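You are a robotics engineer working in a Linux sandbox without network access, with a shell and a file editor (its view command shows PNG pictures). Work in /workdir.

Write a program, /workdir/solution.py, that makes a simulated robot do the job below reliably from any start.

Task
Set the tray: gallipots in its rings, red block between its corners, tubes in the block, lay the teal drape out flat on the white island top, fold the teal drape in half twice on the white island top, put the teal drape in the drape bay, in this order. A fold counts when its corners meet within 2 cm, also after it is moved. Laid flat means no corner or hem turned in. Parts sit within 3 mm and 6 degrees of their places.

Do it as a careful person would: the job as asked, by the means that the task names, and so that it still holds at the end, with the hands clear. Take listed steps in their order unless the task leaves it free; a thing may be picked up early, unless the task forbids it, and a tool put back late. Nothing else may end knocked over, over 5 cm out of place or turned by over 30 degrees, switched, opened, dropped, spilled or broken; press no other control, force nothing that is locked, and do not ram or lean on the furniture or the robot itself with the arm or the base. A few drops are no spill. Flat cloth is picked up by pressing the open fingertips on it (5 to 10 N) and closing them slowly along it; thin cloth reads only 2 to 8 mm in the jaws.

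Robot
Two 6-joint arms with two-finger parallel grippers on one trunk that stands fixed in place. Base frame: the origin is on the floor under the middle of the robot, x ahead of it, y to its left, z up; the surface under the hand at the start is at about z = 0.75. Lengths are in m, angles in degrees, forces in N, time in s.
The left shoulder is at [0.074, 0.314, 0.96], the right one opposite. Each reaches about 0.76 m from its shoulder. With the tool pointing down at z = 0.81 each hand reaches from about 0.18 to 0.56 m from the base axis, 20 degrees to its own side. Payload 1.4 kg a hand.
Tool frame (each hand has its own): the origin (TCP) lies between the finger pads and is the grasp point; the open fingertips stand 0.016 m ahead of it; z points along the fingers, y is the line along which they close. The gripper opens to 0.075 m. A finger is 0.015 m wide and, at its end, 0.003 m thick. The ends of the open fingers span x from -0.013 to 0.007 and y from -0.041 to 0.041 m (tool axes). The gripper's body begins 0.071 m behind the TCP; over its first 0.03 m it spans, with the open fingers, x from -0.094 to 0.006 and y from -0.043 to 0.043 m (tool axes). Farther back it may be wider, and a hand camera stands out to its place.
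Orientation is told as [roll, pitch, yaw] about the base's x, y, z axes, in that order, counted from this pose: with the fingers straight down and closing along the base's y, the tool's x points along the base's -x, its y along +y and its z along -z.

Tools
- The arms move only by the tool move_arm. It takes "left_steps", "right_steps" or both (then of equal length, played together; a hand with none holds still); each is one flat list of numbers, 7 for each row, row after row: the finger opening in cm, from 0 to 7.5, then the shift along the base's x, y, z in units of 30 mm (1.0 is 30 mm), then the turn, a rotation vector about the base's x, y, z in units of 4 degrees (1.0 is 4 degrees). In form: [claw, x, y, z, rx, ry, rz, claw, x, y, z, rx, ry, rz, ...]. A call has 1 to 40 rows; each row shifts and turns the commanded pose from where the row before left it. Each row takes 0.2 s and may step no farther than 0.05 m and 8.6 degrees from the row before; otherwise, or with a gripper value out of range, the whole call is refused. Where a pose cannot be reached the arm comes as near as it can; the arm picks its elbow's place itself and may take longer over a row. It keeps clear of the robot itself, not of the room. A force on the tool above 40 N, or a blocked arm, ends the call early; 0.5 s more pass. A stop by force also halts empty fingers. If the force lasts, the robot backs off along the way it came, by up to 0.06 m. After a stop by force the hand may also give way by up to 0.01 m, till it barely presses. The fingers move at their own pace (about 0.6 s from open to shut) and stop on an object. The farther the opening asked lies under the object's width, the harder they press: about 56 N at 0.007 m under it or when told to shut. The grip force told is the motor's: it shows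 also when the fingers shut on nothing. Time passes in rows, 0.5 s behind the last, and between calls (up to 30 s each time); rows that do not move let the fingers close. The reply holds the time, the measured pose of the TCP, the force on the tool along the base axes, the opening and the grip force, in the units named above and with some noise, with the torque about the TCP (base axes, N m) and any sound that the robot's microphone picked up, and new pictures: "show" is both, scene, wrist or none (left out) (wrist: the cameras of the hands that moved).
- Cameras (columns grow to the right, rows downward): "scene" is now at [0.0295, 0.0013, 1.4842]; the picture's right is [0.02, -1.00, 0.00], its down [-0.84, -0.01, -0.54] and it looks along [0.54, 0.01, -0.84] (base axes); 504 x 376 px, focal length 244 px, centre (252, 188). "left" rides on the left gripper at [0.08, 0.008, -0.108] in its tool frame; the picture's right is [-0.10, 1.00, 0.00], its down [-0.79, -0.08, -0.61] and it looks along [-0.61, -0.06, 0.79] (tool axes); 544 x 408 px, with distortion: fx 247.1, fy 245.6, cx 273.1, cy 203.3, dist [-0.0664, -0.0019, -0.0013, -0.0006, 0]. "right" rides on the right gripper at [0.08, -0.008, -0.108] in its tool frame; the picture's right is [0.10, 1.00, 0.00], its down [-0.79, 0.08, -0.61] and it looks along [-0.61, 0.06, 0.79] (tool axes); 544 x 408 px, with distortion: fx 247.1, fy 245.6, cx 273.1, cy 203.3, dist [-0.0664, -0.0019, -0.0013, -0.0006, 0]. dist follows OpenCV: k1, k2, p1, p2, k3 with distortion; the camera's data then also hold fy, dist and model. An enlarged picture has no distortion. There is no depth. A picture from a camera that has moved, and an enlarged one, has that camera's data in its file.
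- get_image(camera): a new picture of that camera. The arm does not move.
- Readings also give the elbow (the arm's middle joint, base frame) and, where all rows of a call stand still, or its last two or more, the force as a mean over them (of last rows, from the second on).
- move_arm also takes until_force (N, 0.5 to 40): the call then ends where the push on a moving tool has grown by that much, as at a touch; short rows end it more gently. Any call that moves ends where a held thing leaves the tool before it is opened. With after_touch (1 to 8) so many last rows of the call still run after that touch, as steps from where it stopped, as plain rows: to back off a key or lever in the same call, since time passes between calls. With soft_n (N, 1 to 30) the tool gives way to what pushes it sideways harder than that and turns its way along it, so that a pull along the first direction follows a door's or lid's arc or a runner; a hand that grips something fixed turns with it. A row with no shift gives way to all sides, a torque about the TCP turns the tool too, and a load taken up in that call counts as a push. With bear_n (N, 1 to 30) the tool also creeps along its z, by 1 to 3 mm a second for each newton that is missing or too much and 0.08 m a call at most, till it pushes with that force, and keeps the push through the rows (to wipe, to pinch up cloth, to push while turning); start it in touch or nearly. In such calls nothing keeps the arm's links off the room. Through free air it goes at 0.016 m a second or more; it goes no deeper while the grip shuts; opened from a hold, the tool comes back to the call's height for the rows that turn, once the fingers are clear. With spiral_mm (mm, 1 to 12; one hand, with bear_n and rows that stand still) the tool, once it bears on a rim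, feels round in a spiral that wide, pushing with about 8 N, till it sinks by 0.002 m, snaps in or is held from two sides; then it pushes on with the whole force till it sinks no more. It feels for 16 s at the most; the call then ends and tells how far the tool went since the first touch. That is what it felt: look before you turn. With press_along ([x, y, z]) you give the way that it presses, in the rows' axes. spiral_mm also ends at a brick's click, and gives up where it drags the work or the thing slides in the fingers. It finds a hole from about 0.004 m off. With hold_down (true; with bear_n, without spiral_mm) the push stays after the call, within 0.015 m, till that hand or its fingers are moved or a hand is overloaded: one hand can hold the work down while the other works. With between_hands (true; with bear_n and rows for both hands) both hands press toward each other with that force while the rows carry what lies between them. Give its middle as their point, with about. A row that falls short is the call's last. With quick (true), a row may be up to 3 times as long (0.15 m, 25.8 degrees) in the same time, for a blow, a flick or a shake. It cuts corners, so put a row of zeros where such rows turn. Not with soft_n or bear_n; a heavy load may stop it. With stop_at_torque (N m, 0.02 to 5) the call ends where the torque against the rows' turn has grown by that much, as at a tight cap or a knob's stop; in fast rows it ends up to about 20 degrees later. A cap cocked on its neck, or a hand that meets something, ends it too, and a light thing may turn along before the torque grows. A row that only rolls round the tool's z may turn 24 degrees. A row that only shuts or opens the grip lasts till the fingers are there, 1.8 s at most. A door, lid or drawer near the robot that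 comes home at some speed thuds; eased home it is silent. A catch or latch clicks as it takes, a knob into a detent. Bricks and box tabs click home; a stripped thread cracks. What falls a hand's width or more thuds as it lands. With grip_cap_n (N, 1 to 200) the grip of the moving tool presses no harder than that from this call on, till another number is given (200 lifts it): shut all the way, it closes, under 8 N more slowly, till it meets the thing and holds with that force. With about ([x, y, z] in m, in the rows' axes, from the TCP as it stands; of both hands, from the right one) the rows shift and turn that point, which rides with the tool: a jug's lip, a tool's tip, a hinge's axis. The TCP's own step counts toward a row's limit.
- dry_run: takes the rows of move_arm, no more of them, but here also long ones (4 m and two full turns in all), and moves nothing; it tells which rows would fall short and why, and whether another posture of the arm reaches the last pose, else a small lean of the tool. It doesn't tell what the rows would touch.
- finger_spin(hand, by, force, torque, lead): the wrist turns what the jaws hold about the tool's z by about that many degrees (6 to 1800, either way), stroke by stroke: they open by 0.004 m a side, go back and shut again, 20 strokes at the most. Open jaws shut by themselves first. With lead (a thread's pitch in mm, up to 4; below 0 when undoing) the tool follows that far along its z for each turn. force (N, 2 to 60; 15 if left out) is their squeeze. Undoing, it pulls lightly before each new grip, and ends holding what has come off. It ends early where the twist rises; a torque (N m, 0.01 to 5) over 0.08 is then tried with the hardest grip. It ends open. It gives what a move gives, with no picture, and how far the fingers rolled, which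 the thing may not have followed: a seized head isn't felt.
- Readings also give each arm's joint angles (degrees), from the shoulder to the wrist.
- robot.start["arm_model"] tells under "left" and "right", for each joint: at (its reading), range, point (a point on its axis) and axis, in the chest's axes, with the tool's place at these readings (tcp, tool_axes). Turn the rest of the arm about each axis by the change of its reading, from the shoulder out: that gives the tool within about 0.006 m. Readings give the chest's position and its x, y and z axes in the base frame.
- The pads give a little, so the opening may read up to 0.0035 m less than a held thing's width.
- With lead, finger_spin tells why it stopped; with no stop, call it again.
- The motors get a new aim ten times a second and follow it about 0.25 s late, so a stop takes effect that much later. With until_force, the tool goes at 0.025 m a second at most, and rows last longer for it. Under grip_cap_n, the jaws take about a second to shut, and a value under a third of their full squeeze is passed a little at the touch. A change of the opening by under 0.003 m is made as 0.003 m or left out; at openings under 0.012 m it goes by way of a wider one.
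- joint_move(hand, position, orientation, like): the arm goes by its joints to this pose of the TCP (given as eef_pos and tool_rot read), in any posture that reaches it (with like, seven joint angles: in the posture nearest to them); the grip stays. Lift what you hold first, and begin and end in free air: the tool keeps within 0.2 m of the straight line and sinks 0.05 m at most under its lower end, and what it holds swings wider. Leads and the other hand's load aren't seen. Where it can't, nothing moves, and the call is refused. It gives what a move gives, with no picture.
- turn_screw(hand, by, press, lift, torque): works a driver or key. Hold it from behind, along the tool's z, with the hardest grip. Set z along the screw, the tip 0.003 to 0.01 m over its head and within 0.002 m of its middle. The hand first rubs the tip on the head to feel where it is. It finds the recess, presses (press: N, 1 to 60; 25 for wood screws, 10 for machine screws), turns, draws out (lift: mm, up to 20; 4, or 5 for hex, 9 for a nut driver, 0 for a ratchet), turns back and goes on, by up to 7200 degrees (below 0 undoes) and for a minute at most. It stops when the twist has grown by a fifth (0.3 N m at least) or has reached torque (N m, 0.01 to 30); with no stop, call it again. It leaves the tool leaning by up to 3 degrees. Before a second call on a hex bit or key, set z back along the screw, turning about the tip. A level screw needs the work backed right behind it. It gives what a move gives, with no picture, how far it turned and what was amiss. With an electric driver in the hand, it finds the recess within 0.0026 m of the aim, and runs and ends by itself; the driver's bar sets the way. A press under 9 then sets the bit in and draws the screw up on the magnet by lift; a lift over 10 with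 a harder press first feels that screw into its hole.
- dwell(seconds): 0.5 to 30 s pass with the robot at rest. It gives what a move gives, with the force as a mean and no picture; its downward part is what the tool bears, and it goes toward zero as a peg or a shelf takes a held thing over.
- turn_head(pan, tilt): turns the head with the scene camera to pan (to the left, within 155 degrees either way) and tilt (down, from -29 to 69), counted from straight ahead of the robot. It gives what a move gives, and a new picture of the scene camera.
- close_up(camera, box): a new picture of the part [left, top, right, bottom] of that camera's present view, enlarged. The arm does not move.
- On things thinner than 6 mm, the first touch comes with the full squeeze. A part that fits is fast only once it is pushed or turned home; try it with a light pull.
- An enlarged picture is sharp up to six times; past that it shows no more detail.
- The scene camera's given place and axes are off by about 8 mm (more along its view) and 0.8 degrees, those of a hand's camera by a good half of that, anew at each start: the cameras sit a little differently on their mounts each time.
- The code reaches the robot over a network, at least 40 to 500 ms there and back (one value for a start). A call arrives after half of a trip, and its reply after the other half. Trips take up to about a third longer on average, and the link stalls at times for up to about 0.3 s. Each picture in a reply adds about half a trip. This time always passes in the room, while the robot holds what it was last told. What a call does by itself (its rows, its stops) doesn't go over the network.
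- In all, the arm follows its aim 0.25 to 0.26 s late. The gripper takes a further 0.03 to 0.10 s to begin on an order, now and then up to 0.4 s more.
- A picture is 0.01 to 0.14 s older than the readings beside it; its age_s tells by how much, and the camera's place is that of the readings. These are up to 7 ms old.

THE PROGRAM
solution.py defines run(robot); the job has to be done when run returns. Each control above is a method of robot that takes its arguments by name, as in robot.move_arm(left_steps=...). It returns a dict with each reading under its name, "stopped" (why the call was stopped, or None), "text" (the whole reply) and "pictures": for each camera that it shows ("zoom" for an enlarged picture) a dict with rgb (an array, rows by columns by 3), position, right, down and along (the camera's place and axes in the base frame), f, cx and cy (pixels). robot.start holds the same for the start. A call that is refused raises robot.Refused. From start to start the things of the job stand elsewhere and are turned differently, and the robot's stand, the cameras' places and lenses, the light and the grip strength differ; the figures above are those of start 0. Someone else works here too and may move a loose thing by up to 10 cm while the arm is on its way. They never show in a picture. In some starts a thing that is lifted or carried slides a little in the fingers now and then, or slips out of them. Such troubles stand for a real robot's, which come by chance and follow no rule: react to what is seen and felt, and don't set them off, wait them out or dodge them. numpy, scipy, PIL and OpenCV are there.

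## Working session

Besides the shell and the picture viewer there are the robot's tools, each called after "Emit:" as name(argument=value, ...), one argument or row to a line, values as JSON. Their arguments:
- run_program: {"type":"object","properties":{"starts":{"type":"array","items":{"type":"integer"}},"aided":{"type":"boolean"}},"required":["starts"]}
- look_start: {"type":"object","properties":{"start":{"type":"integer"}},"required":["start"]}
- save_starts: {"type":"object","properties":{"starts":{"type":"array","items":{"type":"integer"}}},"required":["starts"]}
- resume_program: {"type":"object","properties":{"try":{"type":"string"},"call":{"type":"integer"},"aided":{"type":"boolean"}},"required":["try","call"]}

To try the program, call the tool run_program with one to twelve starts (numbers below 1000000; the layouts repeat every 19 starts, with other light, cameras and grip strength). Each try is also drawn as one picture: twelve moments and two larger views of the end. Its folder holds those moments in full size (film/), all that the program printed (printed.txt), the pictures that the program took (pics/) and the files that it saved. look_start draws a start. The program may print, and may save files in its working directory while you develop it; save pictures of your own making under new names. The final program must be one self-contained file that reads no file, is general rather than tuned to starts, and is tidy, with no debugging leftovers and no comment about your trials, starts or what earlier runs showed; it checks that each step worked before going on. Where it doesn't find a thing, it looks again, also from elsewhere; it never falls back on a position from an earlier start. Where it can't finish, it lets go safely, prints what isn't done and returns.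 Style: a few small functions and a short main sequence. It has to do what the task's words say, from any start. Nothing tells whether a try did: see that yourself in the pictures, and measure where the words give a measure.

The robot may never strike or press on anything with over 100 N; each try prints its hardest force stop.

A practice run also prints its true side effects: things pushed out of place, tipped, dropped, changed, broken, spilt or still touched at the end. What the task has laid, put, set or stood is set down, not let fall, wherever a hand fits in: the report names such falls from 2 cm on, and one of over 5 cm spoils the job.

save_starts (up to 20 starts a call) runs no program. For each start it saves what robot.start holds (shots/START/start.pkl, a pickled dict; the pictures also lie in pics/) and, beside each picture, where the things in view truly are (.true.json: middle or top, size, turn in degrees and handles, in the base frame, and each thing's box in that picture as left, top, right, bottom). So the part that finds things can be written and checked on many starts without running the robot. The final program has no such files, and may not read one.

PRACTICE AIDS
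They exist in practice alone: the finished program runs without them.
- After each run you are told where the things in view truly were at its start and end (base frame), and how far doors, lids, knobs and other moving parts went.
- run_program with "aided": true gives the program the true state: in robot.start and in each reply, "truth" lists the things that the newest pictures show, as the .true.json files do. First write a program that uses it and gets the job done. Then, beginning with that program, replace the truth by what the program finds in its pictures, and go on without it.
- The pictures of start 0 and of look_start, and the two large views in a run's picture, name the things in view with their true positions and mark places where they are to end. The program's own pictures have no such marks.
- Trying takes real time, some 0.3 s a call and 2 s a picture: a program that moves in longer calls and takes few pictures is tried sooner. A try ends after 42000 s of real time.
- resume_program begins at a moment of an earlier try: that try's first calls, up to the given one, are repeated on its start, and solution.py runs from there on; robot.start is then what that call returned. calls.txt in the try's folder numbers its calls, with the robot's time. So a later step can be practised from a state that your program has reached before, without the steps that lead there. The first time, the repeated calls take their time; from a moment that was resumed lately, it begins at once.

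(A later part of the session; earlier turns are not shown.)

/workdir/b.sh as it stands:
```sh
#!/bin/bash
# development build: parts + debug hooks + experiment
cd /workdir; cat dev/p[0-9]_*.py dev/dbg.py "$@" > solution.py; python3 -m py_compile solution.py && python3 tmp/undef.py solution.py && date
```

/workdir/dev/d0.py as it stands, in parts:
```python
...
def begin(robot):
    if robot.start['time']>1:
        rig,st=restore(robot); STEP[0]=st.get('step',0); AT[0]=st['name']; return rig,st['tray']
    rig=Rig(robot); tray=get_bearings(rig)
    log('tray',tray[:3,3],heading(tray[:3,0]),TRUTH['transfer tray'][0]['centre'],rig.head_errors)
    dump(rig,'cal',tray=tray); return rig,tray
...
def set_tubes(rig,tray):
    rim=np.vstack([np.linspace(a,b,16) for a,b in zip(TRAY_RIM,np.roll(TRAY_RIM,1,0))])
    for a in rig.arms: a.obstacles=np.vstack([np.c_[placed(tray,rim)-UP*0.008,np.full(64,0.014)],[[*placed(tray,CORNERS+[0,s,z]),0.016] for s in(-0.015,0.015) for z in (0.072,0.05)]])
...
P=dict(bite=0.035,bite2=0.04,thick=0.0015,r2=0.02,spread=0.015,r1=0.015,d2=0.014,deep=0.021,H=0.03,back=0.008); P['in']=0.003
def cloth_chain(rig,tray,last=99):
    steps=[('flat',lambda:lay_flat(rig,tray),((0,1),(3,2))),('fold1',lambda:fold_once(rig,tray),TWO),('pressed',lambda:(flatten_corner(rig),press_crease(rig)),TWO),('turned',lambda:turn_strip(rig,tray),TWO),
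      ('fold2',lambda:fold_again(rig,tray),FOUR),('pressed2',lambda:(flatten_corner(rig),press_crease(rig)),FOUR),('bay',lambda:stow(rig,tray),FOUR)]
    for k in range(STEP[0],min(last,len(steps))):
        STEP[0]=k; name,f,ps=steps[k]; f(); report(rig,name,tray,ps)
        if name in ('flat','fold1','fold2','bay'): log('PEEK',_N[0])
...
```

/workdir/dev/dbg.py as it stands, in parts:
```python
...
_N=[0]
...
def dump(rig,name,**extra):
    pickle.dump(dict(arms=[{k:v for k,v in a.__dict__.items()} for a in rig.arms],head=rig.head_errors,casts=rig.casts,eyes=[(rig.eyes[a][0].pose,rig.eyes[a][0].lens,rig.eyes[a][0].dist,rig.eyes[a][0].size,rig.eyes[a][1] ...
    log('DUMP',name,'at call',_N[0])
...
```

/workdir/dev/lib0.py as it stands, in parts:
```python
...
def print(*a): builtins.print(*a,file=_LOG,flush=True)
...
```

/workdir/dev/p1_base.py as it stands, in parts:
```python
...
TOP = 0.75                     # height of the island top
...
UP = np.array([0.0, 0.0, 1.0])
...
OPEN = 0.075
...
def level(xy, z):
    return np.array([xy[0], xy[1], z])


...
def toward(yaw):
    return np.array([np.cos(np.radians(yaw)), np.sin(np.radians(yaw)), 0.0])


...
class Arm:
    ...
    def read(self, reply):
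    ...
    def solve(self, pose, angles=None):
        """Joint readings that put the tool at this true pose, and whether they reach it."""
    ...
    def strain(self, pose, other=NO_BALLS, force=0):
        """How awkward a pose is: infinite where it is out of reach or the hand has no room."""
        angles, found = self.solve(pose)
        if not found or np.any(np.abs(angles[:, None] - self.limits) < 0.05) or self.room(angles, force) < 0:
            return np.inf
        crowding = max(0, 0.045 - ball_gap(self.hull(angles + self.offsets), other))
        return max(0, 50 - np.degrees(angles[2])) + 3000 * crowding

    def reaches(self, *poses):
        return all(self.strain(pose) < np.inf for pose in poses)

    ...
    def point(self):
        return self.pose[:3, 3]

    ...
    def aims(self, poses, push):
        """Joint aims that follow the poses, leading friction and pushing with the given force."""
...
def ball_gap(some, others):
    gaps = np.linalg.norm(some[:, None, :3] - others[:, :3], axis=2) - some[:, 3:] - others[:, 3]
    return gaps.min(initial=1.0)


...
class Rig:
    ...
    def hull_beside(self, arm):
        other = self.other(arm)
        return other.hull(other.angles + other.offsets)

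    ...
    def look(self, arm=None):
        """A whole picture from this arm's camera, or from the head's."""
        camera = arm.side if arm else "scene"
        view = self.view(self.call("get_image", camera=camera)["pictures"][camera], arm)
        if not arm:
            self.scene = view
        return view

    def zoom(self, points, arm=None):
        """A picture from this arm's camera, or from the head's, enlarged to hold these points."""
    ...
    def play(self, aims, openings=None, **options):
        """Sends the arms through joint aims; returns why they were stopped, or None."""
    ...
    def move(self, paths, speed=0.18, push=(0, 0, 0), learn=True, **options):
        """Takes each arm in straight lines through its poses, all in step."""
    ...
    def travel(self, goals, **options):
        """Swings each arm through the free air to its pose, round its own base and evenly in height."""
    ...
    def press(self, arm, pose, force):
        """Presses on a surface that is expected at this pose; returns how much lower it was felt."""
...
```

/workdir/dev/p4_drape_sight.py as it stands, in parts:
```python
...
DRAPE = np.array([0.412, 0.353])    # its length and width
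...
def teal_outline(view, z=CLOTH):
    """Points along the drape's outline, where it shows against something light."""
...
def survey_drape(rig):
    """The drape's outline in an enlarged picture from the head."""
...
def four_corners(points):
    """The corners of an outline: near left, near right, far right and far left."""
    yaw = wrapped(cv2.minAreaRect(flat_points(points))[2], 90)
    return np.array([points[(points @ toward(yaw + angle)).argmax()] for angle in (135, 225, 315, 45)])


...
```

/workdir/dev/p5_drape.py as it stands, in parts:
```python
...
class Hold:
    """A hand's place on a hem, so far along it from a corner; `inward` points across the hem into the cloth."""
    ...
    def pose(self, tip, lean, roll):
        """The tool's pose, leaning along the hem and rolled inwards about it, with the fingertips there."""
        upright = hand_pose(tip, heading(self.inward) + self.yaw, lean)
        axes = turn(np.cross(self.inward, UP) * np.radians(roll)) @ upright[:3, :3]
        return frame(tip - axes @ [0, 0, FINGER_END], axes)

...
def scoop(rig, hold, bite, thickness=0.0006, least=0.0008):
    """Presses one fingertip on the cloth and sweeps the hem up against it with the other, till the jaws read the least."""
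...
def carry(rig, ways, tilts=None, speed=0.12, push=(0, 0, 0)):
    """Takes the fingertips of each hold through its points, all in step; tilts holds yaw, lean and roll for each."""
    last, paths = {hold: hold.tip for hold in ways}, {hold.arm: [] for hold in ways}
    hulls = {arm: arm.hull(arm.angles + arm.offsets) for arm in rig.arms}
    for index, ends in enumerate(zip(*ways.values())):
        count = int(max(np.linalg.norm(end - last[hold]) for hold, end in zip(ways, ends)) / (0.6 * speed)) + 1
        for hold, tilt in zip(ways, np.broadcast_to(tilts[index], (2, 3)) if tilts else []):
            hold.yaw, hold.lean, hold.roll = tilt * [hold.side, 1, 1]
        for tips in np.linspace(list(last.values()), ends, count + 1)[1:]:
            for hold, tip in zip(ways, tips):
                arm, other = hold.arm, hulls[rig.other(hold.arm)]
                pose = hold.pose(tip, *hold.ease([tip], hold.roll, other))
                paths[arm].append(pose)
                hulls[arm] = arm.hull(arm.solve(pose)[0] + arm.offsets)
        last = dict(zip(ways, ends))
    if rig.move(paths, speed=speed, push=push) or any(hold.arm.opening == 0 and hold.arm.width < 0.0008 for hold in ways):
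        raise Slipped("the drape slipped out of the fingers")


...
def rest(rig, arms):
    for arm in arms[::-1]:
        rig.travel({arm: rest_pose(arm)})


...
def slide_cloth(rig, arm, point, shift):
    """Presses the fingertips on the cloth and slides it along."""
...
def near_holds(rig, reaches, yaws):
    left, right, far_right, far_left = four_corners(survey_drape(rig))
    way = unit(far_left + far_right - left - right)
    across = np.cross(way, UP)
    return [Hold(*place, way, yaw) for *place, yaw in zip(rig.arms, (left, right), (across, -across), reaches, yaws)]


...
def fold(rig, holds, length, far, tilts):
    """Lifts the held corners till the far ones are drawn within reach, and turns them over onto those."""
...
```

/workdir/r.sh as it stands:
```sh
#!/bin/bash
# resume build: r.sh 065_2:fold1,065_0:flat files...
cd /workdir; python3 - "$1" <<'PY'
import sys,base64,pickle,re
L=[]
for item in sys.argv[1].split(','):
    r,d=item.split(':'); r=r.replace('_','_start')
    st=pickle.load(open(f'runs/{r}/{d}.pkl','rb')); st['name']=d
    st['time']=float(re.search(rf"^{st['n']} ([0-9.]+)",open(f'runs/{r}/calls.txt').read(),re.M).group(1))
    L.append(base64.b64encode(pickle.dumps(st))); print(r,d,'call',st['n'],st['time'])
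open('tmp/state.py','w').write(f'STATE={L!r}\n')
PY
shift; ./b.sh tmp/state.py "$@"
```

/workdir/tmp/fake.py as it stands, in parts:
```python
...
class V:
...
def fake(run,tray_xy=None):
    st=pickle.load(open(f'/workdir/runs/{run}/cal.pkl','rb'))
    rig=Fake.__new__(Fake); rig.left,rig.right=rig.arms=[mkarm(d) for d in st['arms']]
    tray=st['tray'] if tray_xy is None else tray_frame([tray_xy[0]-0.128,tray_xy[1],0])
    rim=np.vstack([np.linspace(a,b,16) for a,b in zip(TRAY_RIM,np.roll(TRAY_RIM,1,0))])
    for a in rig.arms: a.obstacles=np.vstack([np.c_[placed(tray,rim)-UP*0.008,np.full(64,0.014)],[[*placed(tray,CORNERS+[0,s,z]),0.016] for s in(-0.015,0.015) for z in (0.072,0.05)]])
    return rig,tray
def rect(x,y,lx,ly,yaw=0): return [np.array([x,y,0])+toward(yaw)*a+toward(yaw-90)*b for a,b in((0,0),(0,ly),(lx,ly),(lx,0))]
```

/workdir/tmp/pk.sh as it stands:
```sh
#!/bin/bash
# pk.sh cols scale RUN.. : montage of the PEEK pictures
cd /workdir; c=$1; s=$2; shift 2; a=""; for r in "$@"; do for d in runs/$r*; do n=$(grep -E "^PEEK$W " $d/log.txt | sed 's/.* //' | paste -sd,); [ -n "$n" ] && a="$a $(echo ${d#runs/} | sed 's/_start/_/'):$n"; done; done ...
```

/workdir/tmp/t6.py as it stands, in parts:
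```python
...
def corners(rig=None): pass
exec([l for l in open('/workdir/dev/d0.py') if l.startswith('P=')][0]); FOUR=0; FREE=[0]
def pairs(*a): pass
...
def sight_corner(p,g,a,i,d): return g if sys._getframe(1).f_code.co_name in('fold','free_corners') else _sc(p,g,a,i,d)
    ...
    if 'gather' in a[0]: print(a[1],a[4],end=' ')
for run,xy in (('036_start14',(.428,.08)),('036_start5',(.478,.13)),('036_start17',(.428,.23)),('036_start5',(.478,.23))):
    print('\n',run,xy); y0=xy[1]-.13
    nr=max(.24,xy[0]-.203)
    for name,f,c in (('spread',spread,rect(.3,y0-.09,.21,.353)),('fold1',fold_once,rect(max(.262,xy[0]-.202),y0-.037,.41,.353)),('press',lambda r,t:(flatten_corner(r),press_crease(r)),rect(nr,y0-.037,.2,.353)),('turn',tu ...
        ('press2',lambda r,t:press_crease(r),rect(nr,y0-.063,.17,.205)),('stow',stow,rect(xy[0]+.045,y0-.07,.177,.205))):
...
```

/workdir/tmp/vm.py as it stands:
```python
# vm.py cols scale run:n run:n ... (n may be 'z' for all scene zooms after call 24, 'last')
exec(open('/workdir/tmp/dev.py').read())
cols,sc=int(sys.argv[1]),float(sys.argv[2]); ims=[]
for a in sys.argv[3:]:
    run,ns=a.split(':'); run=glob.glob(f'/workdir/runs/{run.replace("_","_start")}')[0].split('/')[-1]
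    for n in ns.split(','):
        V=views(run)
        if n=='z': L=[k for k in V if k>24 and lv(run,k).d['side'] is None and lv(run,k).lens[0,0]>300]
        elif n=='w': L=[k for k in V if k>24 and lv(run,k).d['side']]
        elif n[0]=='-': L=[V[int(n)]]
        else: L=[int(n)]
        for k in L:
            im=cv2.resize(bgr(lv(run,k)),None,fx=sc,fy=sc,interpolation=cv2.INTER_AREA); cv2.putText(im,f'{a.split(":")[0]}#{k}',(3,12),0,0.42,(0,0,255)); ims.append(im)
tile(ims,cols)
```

View /workdir/tmp/m.png

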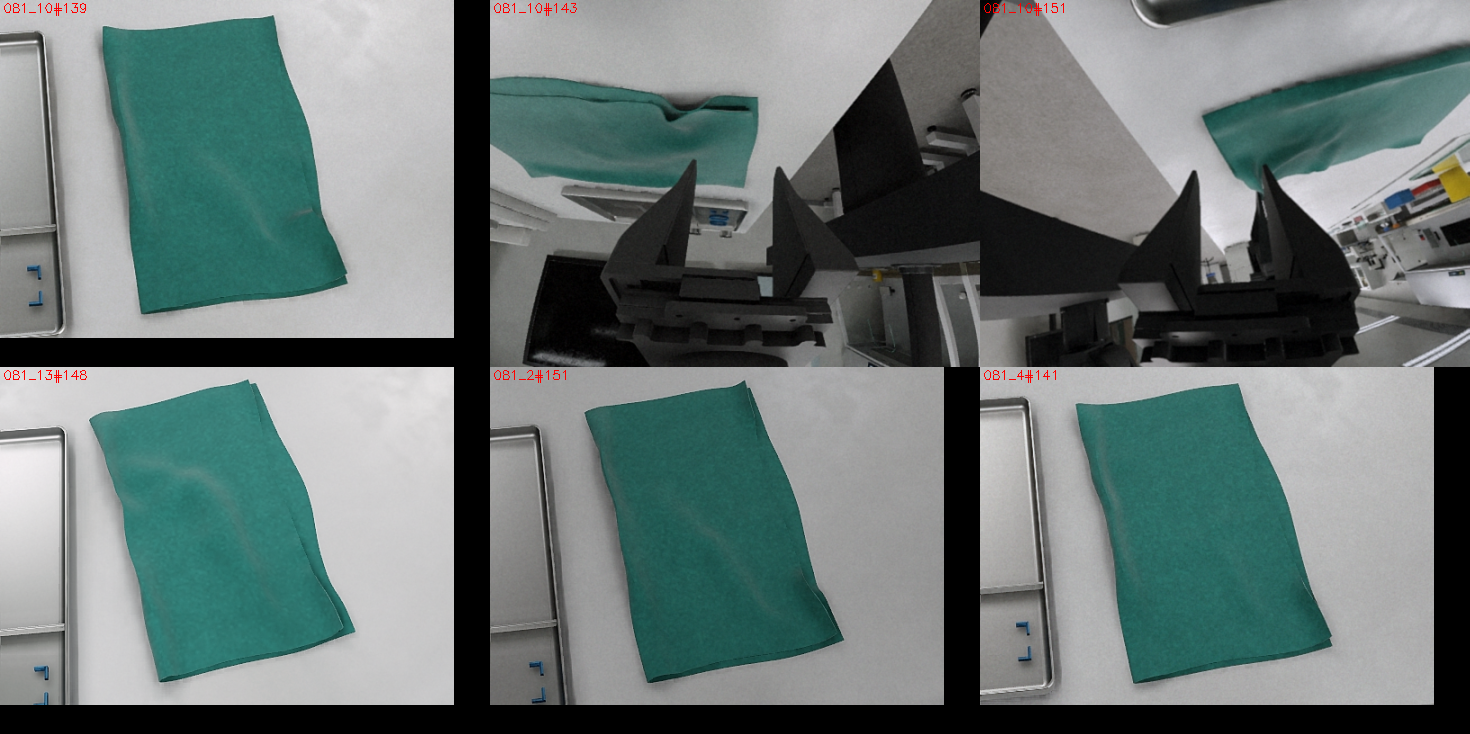

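```bash
cd /workdir && cat > dev/t0.py <<'EOF'
P.update(lift=0.10,aside=0.04,entry=0.10,depth=0.024,roll=54,lbite=0.03)
def peek(rig,arm=None,p=None,r=0.13):
    if arm: log('PEEK',rig.look(arm).n)
    else: log('PEEK',rig.zoom(p+np.array([[r,r,0],[-r,-r,0]])).n)
def lower_finger(hold,point,lean,roll,opening):
    """The tool's pose with the lower fingertip at that point."""
    across=hold.inward*np.cos(np.radians(roll))+UP*np.sin(np.radians(roll))
    return hold.pose(point+across*(opening/2+0.003),lean,roll)
def trace(rig,hold):
    arm,roll=hold.arm,P['roll']; arm.opening=OPEN
    def at(along,inward,up,opening=OPEN):
        return lower_finger(hold,level(hold.corner,TOP)+hold.along*along+hold.inward*inward+UP*up,lean,roll,opening)
    for lean in (12,6,0,18,-6,-12):
        if arm.reaches(at(0.03,-0.04,0.002),at(P['entry'],-0.04,0.004),at(0.015,P['depth'],0.006,0)): break
    log('NOTE key lean',lean)
    rig.travel({arm:at(0.03,-0.03,0.07)})
    for _ in range(3):
        lower=rig.press(arm,at(0.03,-0.03,0),4); log('NOTE lower',lower)
        if abs(lower)<0.004: break
    view=rig.look(arm); log('PEEK',view.n)
    corner=sight_corner(teal_outline(view),hold.corner,hold.along,hold.inward,0.05)
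    c=corners(rig); log('NOTE key corner',None if corner is None else (mm(corner-hold.corner),mm(corner-c[2])),'BC',mm(c[1]-c[2]),'AD',mm(c[0]-c[3]))
    if corner is not None: hold.corner=corner
    rig.move({arm:[at(0.03,-0.035,0.008),at(P['entry'],-0.035,0.006),at(P['entry'],P['depth'],0.004)]},speed=0.08)
    peek(rig,arm); peek(rig,p=hold.corner+hold.along*0.08)
    rig.move({arm:[at(hold.reach,P['depth'],0.003)]},speed=0.05)
    peek(rig,arm); peek(rig,p=hold.corner+hold.along*0.08)
    widths=np.r_[np.arange(0.065,0.012,-0.01),0]
    rig.play({arm:arm.aims([at(hold.reach,P['depth'],0.008-w/15,w) for w in widths],np.zeros(3))},{arm:widths})
    peek(rig,arm)
    c=corners(rig); log('NOTE key traced w',arm.width,'BC',mm(c[1]-c[2]),'C-tip',mm(c[2]-hold.tip),'AD',mm(c[0]-c[3]))
    hold.taken,hold.start,hold.lean,hold.roll=P['depth'],level(hold.tip,TOP),lean,roll
def fold_again(rig,tray):
    cs=four_corners(survey_drape(rig))
    slide_cloth(rig,rig.right,cs.mean(0),toward(0)*(0.385-cs[1,0])); rest(rig,[rig.right])
    holds=left,right=near_holds(rig,(0.025,0.018),(-90,90))
    left.lean=30
    scoop(rig,left,P['lbite'],0.0015)
    carry(rig,{left:[left.start+left.along*P['aside']+UP*P['lift']-left.inward*0.015]},[(90,24,30)],0.08)
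    peek(rig,p=right.corner+right.along*0.08+right.inward*0.1,r=0.2)
    trace(rig,right)
    left.lead,right.lead=(0.004,0.012),(0.0,0.0); P['H']=0.02
    fold(rig,holds,DRAPE[1],0.47,[(90,24,roll) for roll in (24,0,0,0,-24,-36)])
@guarded
def run(robot):
    rig,tray=begin(robot); set_tubes(rig,tray); cloth_chain(rig,tray,5)
EOF
./r.sh 081_10:turned,081_4:turned,081_2:turned dev/d0.py dev/t0.py; cat tmp/dev.py | head -8 | cut -c1-200
cat > tmp/t7.py <<'EOF'
src=open('/workdir/tmp/t6.py').read(); head,tail=src.split("for run,xy in")
exec(head)
def guarded(f): return f
def corners(rig=None): return np.zeros((4,3))
def mm(v): return 0
V.n=0
exec(open('/workdir/dev/'+sys.argv[1]).read()); sys.argv=sys.argv[1:]
def log(*a):
    if 'lean' in a[0]: print(*a,end=' ')
exec("for run,xy in"+tail.replace('rect(.313,','rect(.384,'))
EOF
python3 tmp/t7.py t0.py fold2
```

```text
081_start10 turned call 139 263.0
081_start4 turned call 141 246.4
081_start2 turned call 151 274.8
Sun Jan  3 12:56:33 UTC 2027
import sys,glob,pickle,numpy as np,cv2
np.set_printoptions(precision=4,suppress=True,linewidth=200)
src=''.join(open(f).read() for f in sorted(glob.glob('/workdir/dev/p[0-9]_*.py')))
exec(compile(src,'sol','exec'),globals())
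def lv(run,n,true=True):
    d=pickle.load(open(f'/workdir/runs/{run}/view_{n:03d}.pkl','rb'))
    v=View(d['picture'],lambda c:d['pose'],d.get('cast',np.ones(3))); v.d=d
    return v

 036_start14 (0.428, 0.08)
NOTE key lean -12    clearance -0.030 travel<trace<fold_again<attempt
   clearance -0.026 press<trace<fold_again<attempt
   clearance -0.016 press<trace<fold_again<attempt
   clearance -0.043 trace<fold_again<attempt
   clearance -0.051 trace<fold_again<attempt
   clearance -0.021 trace<fold_again<attempt
   clearance -0.003 carry<fold<fold_again<attempt
release [array([ 0.1 , -0.41, -0.91]), array([-0.28,  0.41, -0.87])]   fold2 ok 2.5s

 036_start5 (0.478, 0.13)
NOTE key lean 0    clearance -0.005 travel<trace<fold_again<attempt
   clearance 0.001 press<trace<fold_again<attempt
   clearance 0.008 press<trace<fold_again<attempt
   clearance -0.047 trace<fold_again<attempt
   clearance -0.054 trace<fold_again<attempt
   clearance 0.005 trace<fold_again<attempt
   clearance 0.025 carry<fold<fold_again<attempt
release [array([-0.1 , -0.41, -0.91]), array([-0.28,  0.41, -0.87])]   fold2 ok 2.2s

 036_start17 (0.428, 0.23)
NOTE key lean 12    clearance 0.021 travel<trace<fold_again<attempt
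   clearance 0.026 press<trace<fold_again<attempt
   clearance -0.038 trace<fold_again<attempt
   clearance -0.036 trace<fold_again<attempt
release [array([-0.28, -0.41, -0.87]), array([-0.37,  0.41, -0.83])]   fold2 ok 2.0s

 036_start5 (0.478, 0.23)
   right J3 38 travel<touch_cloth<slide_cloth<fold_again
   left stand 0.151 obstacle -0.002 press<scoop<fold_again<attempt
NOTE key lean 12    clearance 0.022 travel<trace<fold_again<attempt
   clearance 0.026 press<trace<fold_again<attempt
   clearance -0.039 trace<fold_again<attempt
   clearance -0.035 trace<fold_again<attempt
release [array([-0.28, -0.41, -0.87]), array([-0.37,  0.41, -0.83])]   fold2 ok 2.0s
```

```bash
cd /workdir && cat > tmp/g2.py <<'EOF'
exec(open('/workdir/tmp/fake.py').read())
import itertools
def lower_finger(hold,point,lean,roll,opening):
    across=hold.inward*np.cos(np.radians(roll))+UP*np.sin(np.radians(roll))
    return hold.pose(point+across*(opening/2+0.003),lean,roll)
def hull(a,p): return a.hull(a.solve(p)[0]+a.offsets)
for run,xy in (('036_start14',(.428,.08)),('036_start17',(.428,.23))):
  rig,tray=fake(run,xy); rim=xy[1]-.13
  for x,head in ((.385,0),(.42,0),(.385,15),(.385,-15)):
    inw=toward(head); al=toward(head+90)
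    c=np.array([x,rim-.063-.2,TOP]); k=c+al*.2
    L=Hold(rig.left,k,-al,0,inw,-90)
    for lift,aside in ((.10,.04),(.14,.07)):
      tip=k-al*(.025+aside)+inw*.015+UP*lift
      LP={(l,r):hull(rig.left,L.pose(tip,l,r)) for l in (24,36,48,60) for r in (-12,0,12,24) if rig.left.strain(L.pose(tip,l,r))<8}
      out=[]
      for yaw in (90,-90):
        R=Hold(rig.right,c,al,0,inw,yaw)
        for roll in (42,54):
          best=(-1,None)
          for lean in (0,12,24,36):
            ps=[lower_finger(R,c+al*a+inw*i+UP*.004,lean*np.sign(yaw),roll,w) for a,i,w in ((.09,-.02,.075),(.09,.024,.075),(.018,.024,0))]
            if rig.right.reaches(*ps):
              H=[hull(rig.right,p) for p in ps[:2]]
              for key,h in LP.items(): best=max(best,(round(min(ball_gap(h,g) for g in H),3),(lean,key)),key=lambda t:t[0])
          out.append(f'{yaw}/{roll}: {best[0]} {best[1]}')
      print(xy[1],x,head,lift,' | '.join(out))
EOF
python3 tmp/g2.py
```

```text
0.08 0.385 0 0.1 90/42: 0.064 (36, (60, -12)) | 90/54: 0.078 (36, (60, -12)) | -90/42: 0.044 (24, (60, -12)) | -90/54: 0.051 (12, (48, -12))
0.08 0.385 0 0.14 90/42: 0.051 (36, (60, -12)) | 90/54: 0.068 (36, (60, -12)) | -90/42: 0.044 (24, (60, -12)) | -90/54: 0.065 (12, (60, -12))
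0.08 0.42 0 0.1 90/42: 0.064 (36, (60, -12)) | 90/54: 0.078 (36, (60, -12)) | -90/42: 0.044 (24, (60, -12)) | -90/54: 0.05 (12, (60, -12))
0.08 0.42 0 0.14 90/42: 0.051 (36, (60, -12)) | 90/54: 0.068 (36, (60, -12)) | -90/42: 0.044 (24, (60, -12)) | -90/54: 0.065 (12, (60, -12))
0.08 0.385 15 0.1 90/42: 0.007 (12, (48, -12)) | 90/54: -1 None | -90/42: 0.039 (24, (48, -12)) | -90/54: 0.052 (12, (36, -12))
0.08 0.385 15 0.14 90/42: 0.012 (12, (48, -12)) | 90/54: -1 None | -90/42: 0.046 (24, (48, -12)) | -90/54: 0.07 (12, (48, -12))
0.08 0.385 -15 0.1 90/42: 0.061 (36, (60, 0)) | 90/54: 0.027 (12, (60, 0)) | -90/42: 0.036 (24, (60, 0)) | -90/54: 0.027 (0, (60, 0))
0.08 0.385 -15 0.14 90/42: 0.044 (36, (60, 12)) | 90/54: 0.021 (12, (48, 12)) | -90/42: 0.028 (24, (48, 12)) | -90/54: 0.045 (0, (48, 12))
0.23 0.385 0 0.1 90/42: 0.064 (36, (60, -12)) | 90/54: 0.056 (24, (60, -12)) | -90/42: 0.044 (24, (60, -12)) | -90/54: -1 None
0.23 0.385 0 0.14 90/42: 0.051 (36, (60, -12)) | 90/54: 0.051 (24, (60, -12)) | -90/42: 0.048 (24, (36, -12)) | -90/54: -1 None
0.23 0.42 0 0.1 90/42: 0.064 (36, (60, -12)) | 90/54: 0.078 (36, (60, -12)) | -90/42: 0.044 (24, (60, -12)) | -90/54: 0.052 (12, (36, -12))
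0.23 0.42 0 0.14 90/42: 0.051 (36, (60, -12)) | 90/54: 0.068 (36, (60, -12)) | -90/42: 0.048 (24, (36, -12)) | -90/54: 0.07 (12, (48, -12))
0.23 0.385 15 0.1 90/42: 0.058 (36, (60, 12)) | 90/54: 0.069 (36, (48, -12)) | -90/42: 0.039 (24, (48, -12)) | -90/54: 0.052 (12, (36, -12))
0.23 0.385 15 0.14 90/42: 0.051 (36, (60, -12)) | 90/54: 0.068 (36, (60, -12)) | -90/42: 0.049 (12, (36, -12)) | -90/54: 0.07 (12, (48, -12))
0.23 0.385 -15 0.1 90/42: 0.064 (36, (60, -12)) | 90/54: 0.056 (24, (60, -12)) | -90/42: -1 None | -90/54: -1 None
0.23 0.385 -15 0.14 90/42: 0.051 (36, (60, -12)) | 90/54: 0.051 (24, (60, -12)) | -90/42: -1 None | -90/54: -1 None
```

```bash
cd /workdir && python3 - <<'EOF'
s=open('dev/t0.py').read()
s=s.replace("lift=0.10,aside=0.04","lift=0.125,aside=0.05").replace("(12,6,0,18,-6,-12)","(36,30,24,42)").replace("(0.025,0.018)","(0.025,0.028)").replace("[(90,24,30)],0.08","[(90,54,-12)],0.08").replace("left.lean=30","left.lean=42")
s=s.replace("at(0.03,-0.04,0.002),at(P['entry'],-0.04,0.004),at(0.015,","at(0.03,-0.025,0.002),at(P['entry'],-0.025,0.004),at(0.028,").replace("-0.035,0.00","-0.02,0.00").replace("at(0.03,-0.03,","at(0.03,-0.02,").replace("0.385-cs","0.39-cs")
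open('dev/t0.py','w').write(s)
EOF
python3 tmp/t7.py t0.py fold2;  ./r.sh 081_10:turned,081_4:turned,081_2:turned dev/d0.py dev/t0.py
```

```text
 036_start14 (0.428, 0.08)
NOTE key lean 42    fold2 FAILED a place is out of reach ['fold_again', 'trace', 'travel']

 036_start5 (0.478, 0.13)
NOTE key lean 42 release [array([-0.1 , -0.41, -0.91]), array([-0.37,  0.41, -0.83])]   fold2 ok 2.1s

 036_start17 (0.428, 0.23)
NOTE key lean 30 release [array([-0.28, -0.41, -0.87]), array([-0.37,  0.41, -0.83])]   fold2 ok 1.7s

 036_start5 (0.478, 0.23)
   right J3 38 travel<touch_cloth<slide_cloth<fold_again
NOTE key lean 30 release [array([-0.28, -0.41, -0.87]), array([-0.37,  0.41, -0.83])]   fold2 ok 1.6s
081_start10 turned call 139 263.0
081_start4 turned call 141 246.4
081_start2 turned call 151 274.8
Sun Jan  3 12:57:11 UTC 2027
```

```bash
cd /workdir && python3 - <<'EOF'
s=open('dev/t0.py').read()
a=s.index("    for lean in (36"); b=s.index("    log('NOTE key lean'")
s=s[:a]+"""    opts=[]
    for hold.yaw in (90,-90):
      for lean in np.sign(hold.yaw)*np.array([12,18,24,30,36]):
        for roll in (54,48,42):
            opts.append((54-roll+0.1*abs(lean)+3*(hold.yaw<0)+max(arm.strain(p,rig.hull_beside(arm)) for p in (at(0.03,-0.025,0.002),at(0.03,-0.02,0.06),at(P['entry'],-0.025,0.004),at(P['entry'],0.025,0.004),at(0.028,P['depth'],0.006,0))),hold.yaw,lean,roll))
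    cost,hold.yaw,lean,roll=min(opts); hold.side=np.sign(hold.yaw)
"""+s[b:].replace("lean',lean)","lean',lean,roll,hold.yaw,round(cost))").replace("-0.02,0.07)","-0.02,0.06)")
open('dev/t0.py','w').write(s)
EOF
python3 tmp/t7.py t0.py fold2
```

```text
 036_start14 (0.428, 0.08)
NOTE key lean -18 54 -90 5    clearance 0.015 carry<fold<fold_again<attempt
release [array([-0.08, -0.59, -0.8 ]), array([-0.31,  0.1 , -0.95])]   fold2 ok 11.6s

 036_start5 (0.478, 0.13)
NOTE key lean -12 54 -90 4    clearance 0.018 carry<fold<fold_again<attempt
release [array([-0.18, -0.5 , -0.85]), array([-0.4 ,  0.21, -0.89])]   fold2 ok 10.9s

 036_start17 (0.428, 0.23)
NOTE key lean 24 54 90 2 release [array([-0.28, -0.41, -0.87]), array([-0.37,  0.41, -0.83])]   fold2 ok 2.9s

 036_start5 (0.478, 0.23)
   right J3 38 travel<touch_cloth<slide_cloth<fold_again
NOTE key lean 24 54 90 2 release [array([-0.28, -0.41, -0.87]), array([-0.37,  0.41, -0.83])]   fold2 ok 2.9s
```

```bash
cd /workdir && cp dev/p5_drape.py tmp/p5_081.py && sed -i 's/tilt \* \[hold.side, 1, 1\]/tilt * [hold.side, getattr(hold,"flip",1), 1]/' dev/p5_drape.py && sed -i 's/hold.side=np.sign(hold.yaw)/hold.flip=hold.side=np.sign(hold.yaw)/' dev/t0.py && python3 tmp/t7.py t0.py fold2;  ./r.sh 081_10:turned,081_4:turned,081_2:turned dev/d0.py dev/t0.py
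```

```text
 036_start14 (0.428, 0.08)
NOTE key lean -18 54 -90 5 release [array([ 0.1 , -0.41, -0.91]), array([-0.28,  0.41, -0.87])]   fold2 ok 3.4s

 036_start5 (0.478, 0.13)
NOTE key lean -12 54 -90 4 release [array([-0.1 , -0.41, -0.91]), array([-0.37,  0.41, -0.83])]   fold2 ok 2.8s

 036_start17 (0.428, 0.23)
NOTE key lean 24 54 90 2 release [array([-0.28, -0.41, -0.87]), array([-0.37,  0.41, -0.83])]   fold2 ok 2.3s

 036_start5 (0.478, 0.23)
   right J3 38 travel<touch_cloth<slide_cloth<fold_again
NOTE key lean 24 54 90 2 release [array([-0.28, -0.41, -0.87]), array([-0.37,  0.41, -0.83])]   fold2 ok 2.3s
081_start10 turned call 139 263.0
081_start4 turned call 141 246.4
081_start2 turned call 151 274.8
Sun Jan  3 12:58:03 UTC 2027
```

Emit:
resume_program(
  try="081_start10",
  call=139,
  aided=true,
)

```text
start 10: the program ran to its end; ended at 324 s after 35 calls; force stops 0; side effects: et drape is still touched; picture: runs/082_start10/film.png
truly, at the start (base frame, m): steel gallipot middle [0.323, 0.312, 0.765], turned 144.0 degrees; steel gallipot middle [0.421, 0.3, 0.765], turned -82.0 degrees; red tube block middle [0.497, 0.337, 0.764], turned -100.0 degrees; flushing tube middle [0.571, 0.342, 0.794], turned -99.0 degrees; flushing tube middle [0.615, 0.335, 0.794], turned -99.0 degrees; teal drape middle [0.485, -0.261, 0.756], its own corners [[0.338, -0.164, 0.751], [0.444, -0.501, 0.751], [0.605, -0.347, 0.751], [0.507, -0.026, 0.751]], 47% lying open; white island top top [0.525, -0.215, 0.75], turned -90.0 degrees; drape bay top [0.536, 0.13, 0.754], turned -90.0 degrees; transfer tray middle [0.478, 0.13, 0.76], turned -90.0 degrees; island labels drawer middle [0.41, 0.065, 0.617], slid to 0.0 (shut 0.0, open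 0.361); white tube stand middle [0.593, 0.339, 0.763], turned -99.0 degrees
truly, at the end (base frame, m): steel gallipot middle [0.323, 0.312, 0.765], turned 144.0 degrees; steel gallipot middle [0.421, 0.3, 0.765], turned -82.0 degrees; red tube block middle [0.497, 0.337, 0.764], turned -100.0 degrees; flushing tube middle [0.571, 0.342, 0.794], turned -99.0 degrees; flushing tube middle [0.615, 0.335, 0.794], turned -99.0 degrees; teal drape middle [0.356, -0.106, 0.78], its own corners [[0.488, -0.222, 0.76], [0.221, -0.097, 0.783], [0.196, -0.083, 0.767], [0.49, -0.22, 0.751]], 34% lying open; white island top top [0.525, -0.215, 0.75], turned -90.0 degrees; drape bay top [0.536, 0.13, 0.754], turned -90.0 degrees; transfer tray middle [0.478, 0.13, 0.76], turned -90.0 degrees; island labels drawer middle [0.41, 0.065, 0.617], slid to 0.0 (shut 0.0, open 0.361); island denuding drawer middle [0.41, -0.545, 0.617], slid to 0.0 (shut 0.0, open 0.361)
truly, parts that move: island labels drawer slides from 0 (shut) to 361 (open) mm: 0 at the start, 0 to 0 on the way, 0 at the end; island denuding drawer slides from 0 (shut) to 361 (open) mm: 0 at the start, 0 to 0 on the way, 0 at the end; island tissue drawer slides from 0 (shut) to 361 (open) mm: 0 at the start, 0 to 0 on the way, 0 at the end; island blocks drawer slides from 0 (shut) to 361 (open) mm: 0 at the start, 0 to 0 on the way, 0 at the end; island third cable flap turns from 0 (shut) to 95 (open) degrees: -0 at the start, -0 to -0 on the way, -0 at the end; island fourth cable flap turns from 0 (shut) to 95 (open) degrees: -0 at the start, -0 to -0 on the way, -0 at the end
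```

```bash
cd /workdir && grep NOTE runs/082_start10/log.txt | cut -c1-200; tail -8 runs/082_start10/log.txt | cut -c1-330; tmp/pk.sh 3 0.95 082
```

```text
NOTE press left -0.0004 lean 42 off 0.0038 J3 93
NOTE scoop left 0.0042 taken 0.0338 reach 0.0259
NOTE key lean 30 48 90 9
NOTE lower -0.003141593626488092
NOTE key corner None BC [18, 2, 32] AD [-1, -2, 8]
NOTE key traced w 0.0 BC [8, 3, 29] C-tip [-44, 78, -8] AD [-1, -2, 9]
NOTE FAILED Slipped('the drape slipped out of the fingers') [('run', 1689), ('run', 1774), ('cloth_chain', 1712), ('<lambda>', 1710), ('fold_again', 1771), ('fold', 1513), ('carry', 1358)]
#171 move_arm t=317.9 | r n=7 at [ 0.4005 -0.2485  0.7688] err [-0.7 -1.1 -0.7][ 0.  -0.6 -0.1  1.2  0.4 -0. ] F[ 1.4 -0.9  2.5] w=0.0 g=38.1 
#172 get_image t=None {'camera': 'right'} taken
PEEK 172
#173 get_image t=None {'camera': 'scene'} taken
DRAPE [[682, -266, 760], [375, -160, 780], [367, -163, 751], [683, -264, 751]] {'top_z': 0.897, 'lies_open': 0.38}
NOTE key traced w 0.0 BC [8, 3, 29] C-tip [-44, 78, -8] AD [-1, -2, 9]
#174 move_arm t=324.3 | l n=25 at [ 0.2901 -0.0745  0.8913] err [ 3.8  3.8 -2.9][-0.5 -0.   0.7 -0.5  0.4 -0.3] F[-0.3  1.   1.5] w=0.0031 g=56.4 | r n=25 at [ 0.277  -0.2376  0.8917] err [ 1.  -0.4 -2.5][ 0.   0.8 -0.1 -0.3  0.2 -0.1] F[-0.5  0.5  2.3] w=0.0 g=38.4 
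NOTE FAILED Slipped('the drape slipped out of the fingers') [('run', 1689), ('run', 1774), ('cloth_chain', 1712), ('<lambda>', 1710), ('fold_again', 1771), ('fold', 1513), ('carry', 1358)]
```

View /workdir/tmp/m.png

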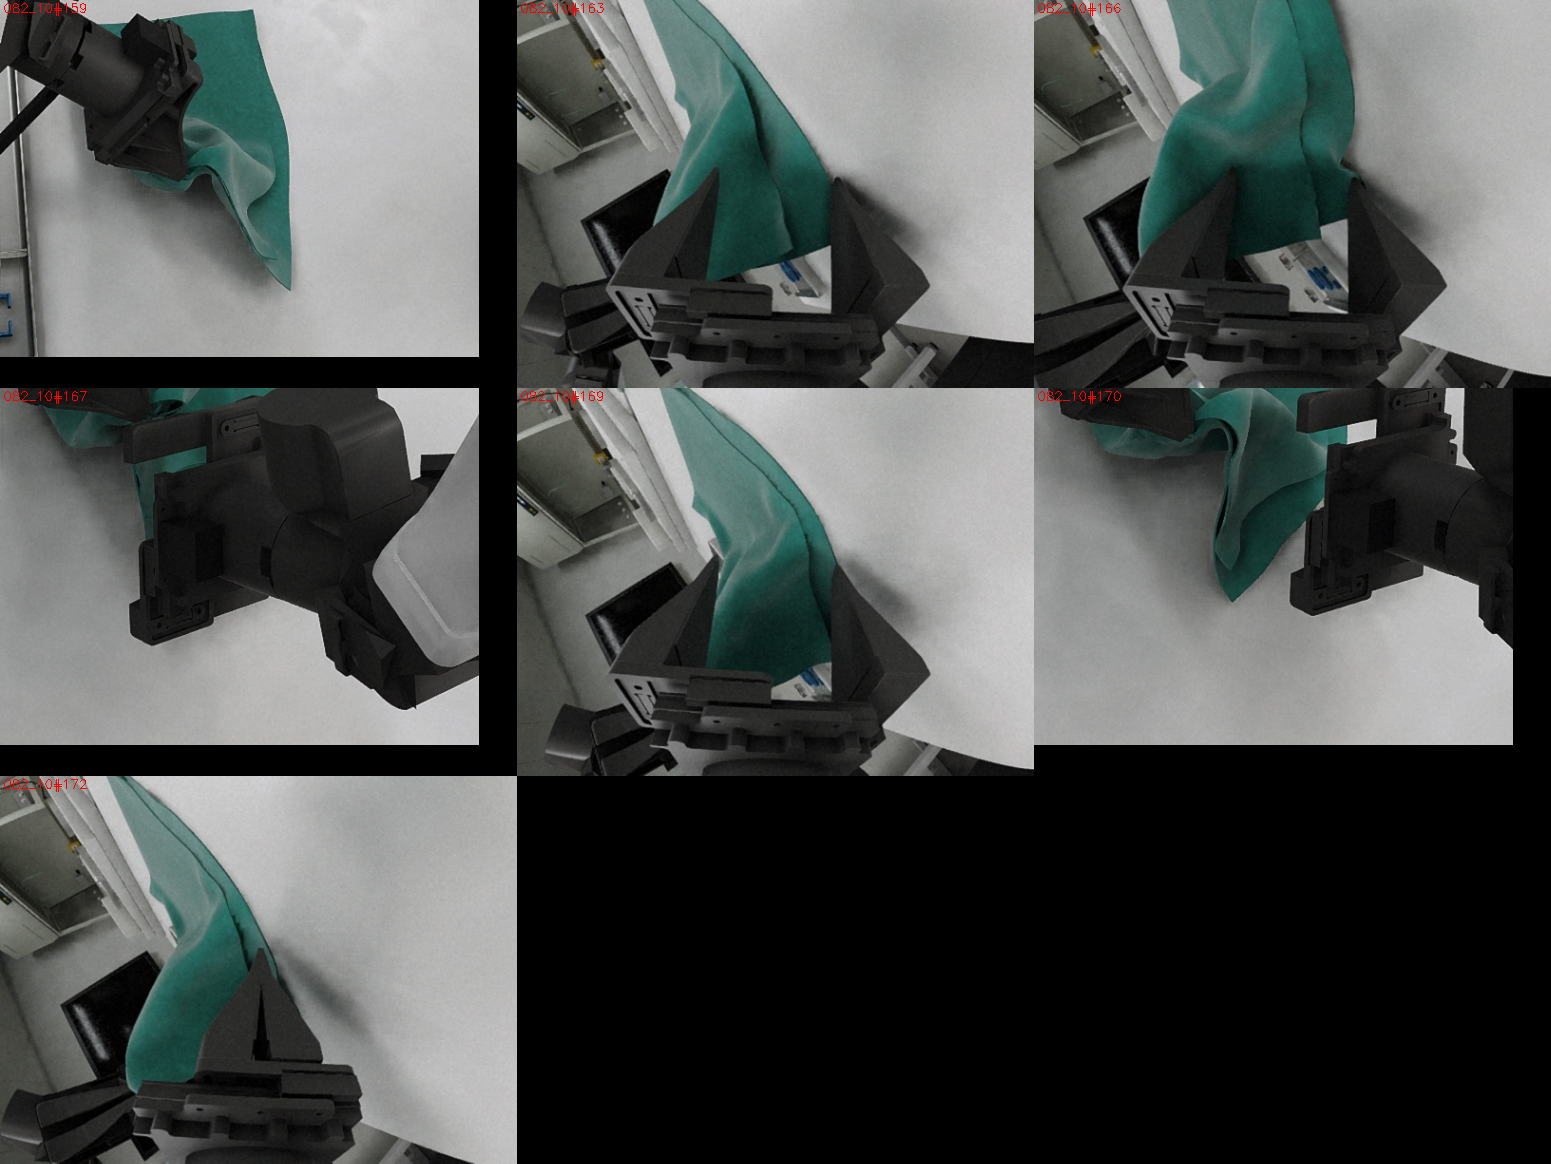

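```bash
cd /workdir && cat > dev/t1.py <<'EOF'
def fold_again(rig,tray):
    cs=four_corners(survey_drape(rig))
    slide_cloth(rig,rig.right,cs.mean(0),toward(0)*(0.39-cs[1,0])); rest(rig,[rig.right])
    holds=left,right=near_holds(rig,(0.025,0.028),(-90,-90))
    left.lean=42
    scoop(rig,left,P['lbite'],0.0015)
    dump(rig,'held',tray=tray,step=4,holds=[{k:v for k,v in h.__dict__.items() if k!='arm'} for h in holds])
    rig.right.opening=OPEN
    rig.travel({rig.right:lower_finger(right,right.corner-right.inward*0.02+UP*0.03-right.along*0.01,-12,48,OPEN)})
    for h,lean in ((0.03,42),(0.05,42),(0.05,24),(0.07,24),(0.09,24)):
        carry(rig,{left:[left.start+left.along*h*h/0.3+UP*h-left.inward*0.015]},[(90,lean,0)],0.08)
        peek(rig,rig.right); peek(rig,p=right.corner+right.along*0.1+right.inward*0.05,r=0.15)
        c=corners(rig); log('NOTE key',h,'C',mm(c[2]-right.corner),'BC',mm(c[1]-c[2]),'AD',mm(c[0]-c[3]))
EOF
./r.sh 081_10:turned dev/d0.py dev/t0.py dev/t1.py
```

```text
081_start10 turned call 139 263.0
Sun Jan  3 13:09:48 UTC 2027
```

Emit:
resume_program(
  try="081_start10",
  call=139,
  aided=true,
)

```text
start 10: the program ran to its end; ended at 311 s after 41 calls; force stops 0; side effects: et drape is still touched; picture: runs/083_start10/film.png
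truly, at the start (base frame, m): steel gallipot middle [0.323, 0.312, 0.765], turned 144.0 degrees; steel gallipot middle [0.421, 0.3, 0.765], turned -82.0 degrees; red tube block middle [0.497, 0.337, 0.764], turned -100.0 degrees; flushing tube middle [0.571, 0.342, 0.794], turned -99.0 degrees; flushing tube middle [0.615, 0.335, 0.794], turned -99.0 degrees; teal drape middle [0.485, -0.261, 0.756], its own corners [[0.338, -0.164, 0.751], [0.444, -0.501, 0.751], [0.605, -0.347, 0.751], [0.507, -0.026, 0.751]], 47% lying open; white island top top [0.525, -0.215, 0.75], turned -90.0 degrees; drape bay top [0.536, 0.13, 0.754], turned -90.0 degrees; transfer tray middle [0.478, 0.13, 0.76], turned -90.0 degrees; island labels drawer middle [0.41, 0.065, 0.617], slid to 0.0 (shut 0.0, open 0.361); white tube stand middle [0.593, 0.339, 0.763], turned -99.0 degrees
truly, at the end (base frame, m): red tube block middle [0.497, 0.337, 0.764], turned -100.0 degrees; flushing tube middle [0.571, 0.342, 0.794], turned -99.0 degrees; flushing tube middle [0.615, 0.335, 0.794], turned -99.0 degrees; teal drape middle [0.54, -0.16, 0.766], its own corners [[0.714, -0.257, 0.761], [0.363, -0.249, 0.762], [0.359, -0.249, 0.752], [0.715, -0.256, 0.751]], 45% lying open; white island top top [0.525, -0.215, 0.75], turned -90.0 degrees; transfer tray middle [0.478, 0.13, 0.76], turned -90.0 degrees; island labels drawer middle [0.41, 0.065, 0.617], slid to 0.0 (shut 0.0, open 0.361); island denuding drawer middle [0.41, -0.545, 0.617], slid to 0.0 (shut 0.0, open 0.361)
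truly, parts that move: island labels drawer slides from 0 (shut) to 361 (open) mm: 0 at the start, 0 to 0 on the way, 0 at the end; island denuding drawer slides from 0 (shut) to 361 (open) mm: 0 at the start, 0 to 0 on the way, 0 at the end; island fourth cable flap turns from 0 (shut) to 95 (open) degrees: -0 at the start, -0 to -0 on the way, -0 at the end; island tissue drawer slides from 0 (shut) to 361 (open) mm: 0 at the start, 0 to 0 on the way, 0 at the end
```

```bash
cd /workdir; grep NOTE runs/083_start10/log.txt | cut -c1-200; tmp/pk.sh 4 0.75 083
```

```text
NOTE press left -0.0 lean 42 off 0.0022 J3 94
NOTE scoop left 0.0044 taken 0.0322 reach 0.0242
NOTE key 0.03 C [-8, 16, -1] BC [5, 0, 12] AD [-2, -1, 10]
NOTE key 0.05 C [-11, 16, -1] BC [4, 2, 12] AD [-1, -2, 10]
NOTE key 0.05 C [-15, 18, -1] BC [4, 2, 12] AD [-1, -2, 10]
NOTE key 0.07 C [-18, 18, -1] BC [4, 2, 11] AD [-1, -1, 10]
NOTE key 0.09 C [-25, 20, 0] BC [4, 0, 10] AD [-1, -1, 10]
NOTE sides [149, 364, 5, 311]
NOTE fold2 [[-1, -1, 10], [-352, 7, 11], [-356, 7, 1]] max 356
```

View /workdir/tmp/m.png

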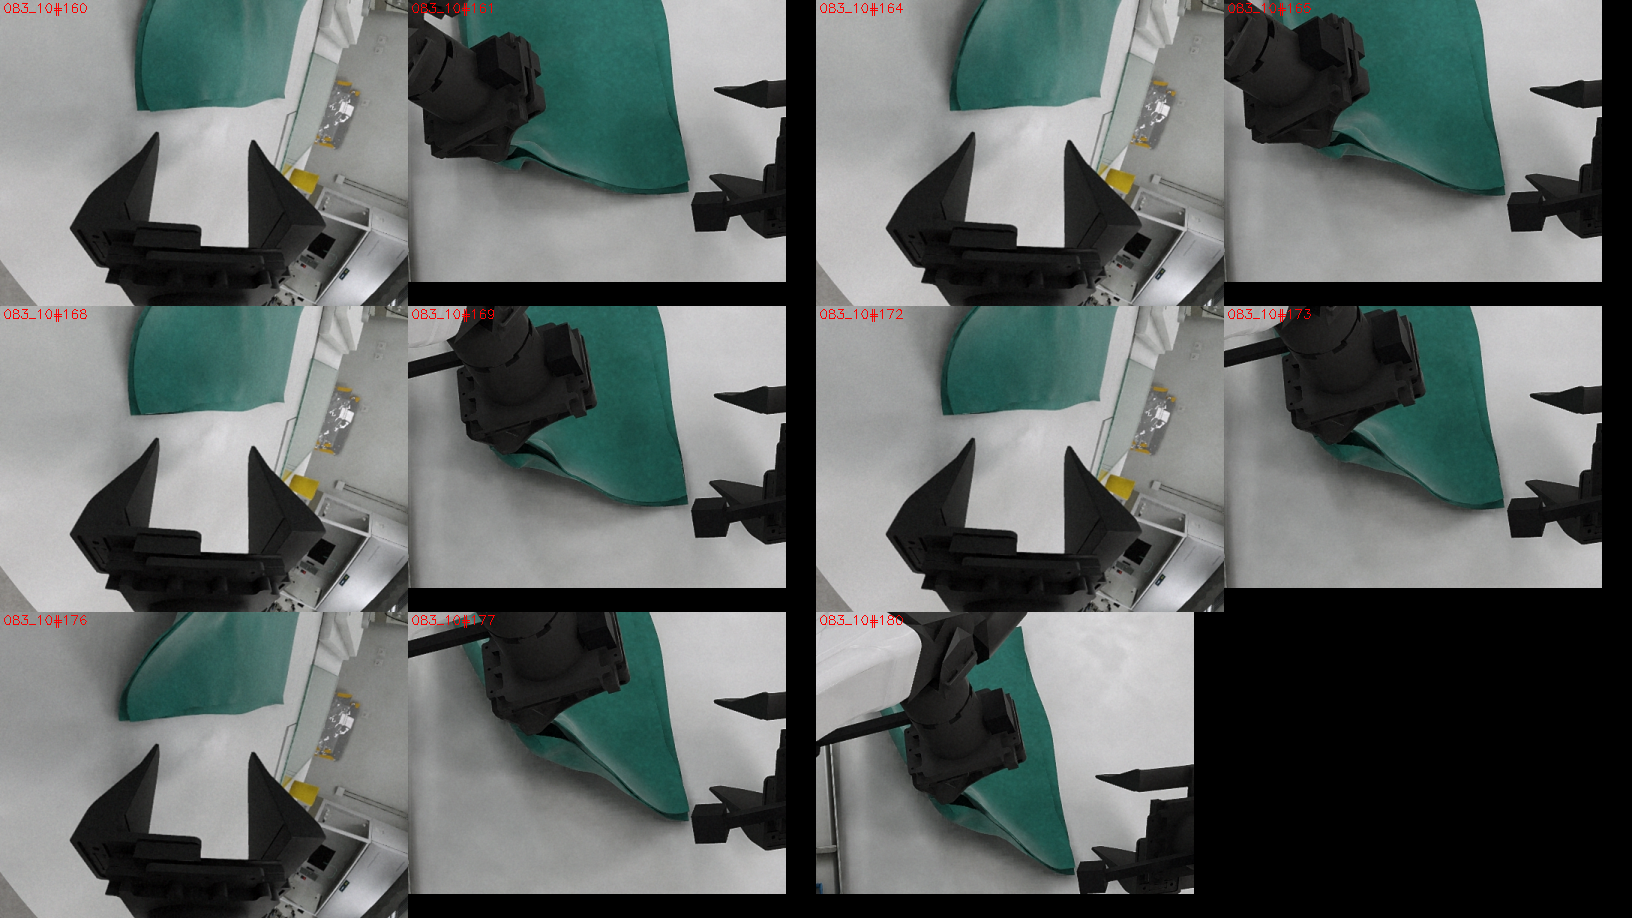

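```bash
cd /workdir && python3 - <<'EOF'
s=open('dev/t0.py').read()
s=s.replace("lift=0.125,aside=0.05,entry=0.10","lift=0.07,aside=0.016,entry=0.09").replace("[(90,54,-12)]","[(90,42,0)]").replace("3*(hold.yaw<0)","10*(hold.yaw>0)").replace("(0.025,0.028)","(0.025,0.02)")
s=s.replace("""    peek(rig,p=right.corner+right.along*0.08+right.inward*0.1,r=0.2)
""","""    right.corner=four_corners(survey_drape(rig))[1]; log('PEEK',_N[0])
""")
s=s.replace("at(P['entry'],P['depth'],0.004)]","at(P['entry'],P['depth']+0.012,0.004)]").replace("left.inward*0.015","left.inward*0.025")
s=s.replace("at(0.03,-0.02,0.06)})","at(0.0,-0.02,0.06)})").replace("at(0.03,-0.02,0),4)","at(0.0,-0.02,0),4)").replace("[at(0.03,-0.02,0.008)","[at(0.0,-0.02,0.008)")
open('dev/t0.py','w').write(s)
EOF
./r.sh 081_10:turned,081_4:turned,081_2:turned dev/d0.py dev/t0.py
```

```text
081_start10 turned call 139 263.0
081_start4 turned call 141 246.4
081_start2 turned call 151 274.8
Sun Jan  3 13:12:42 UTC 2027
```

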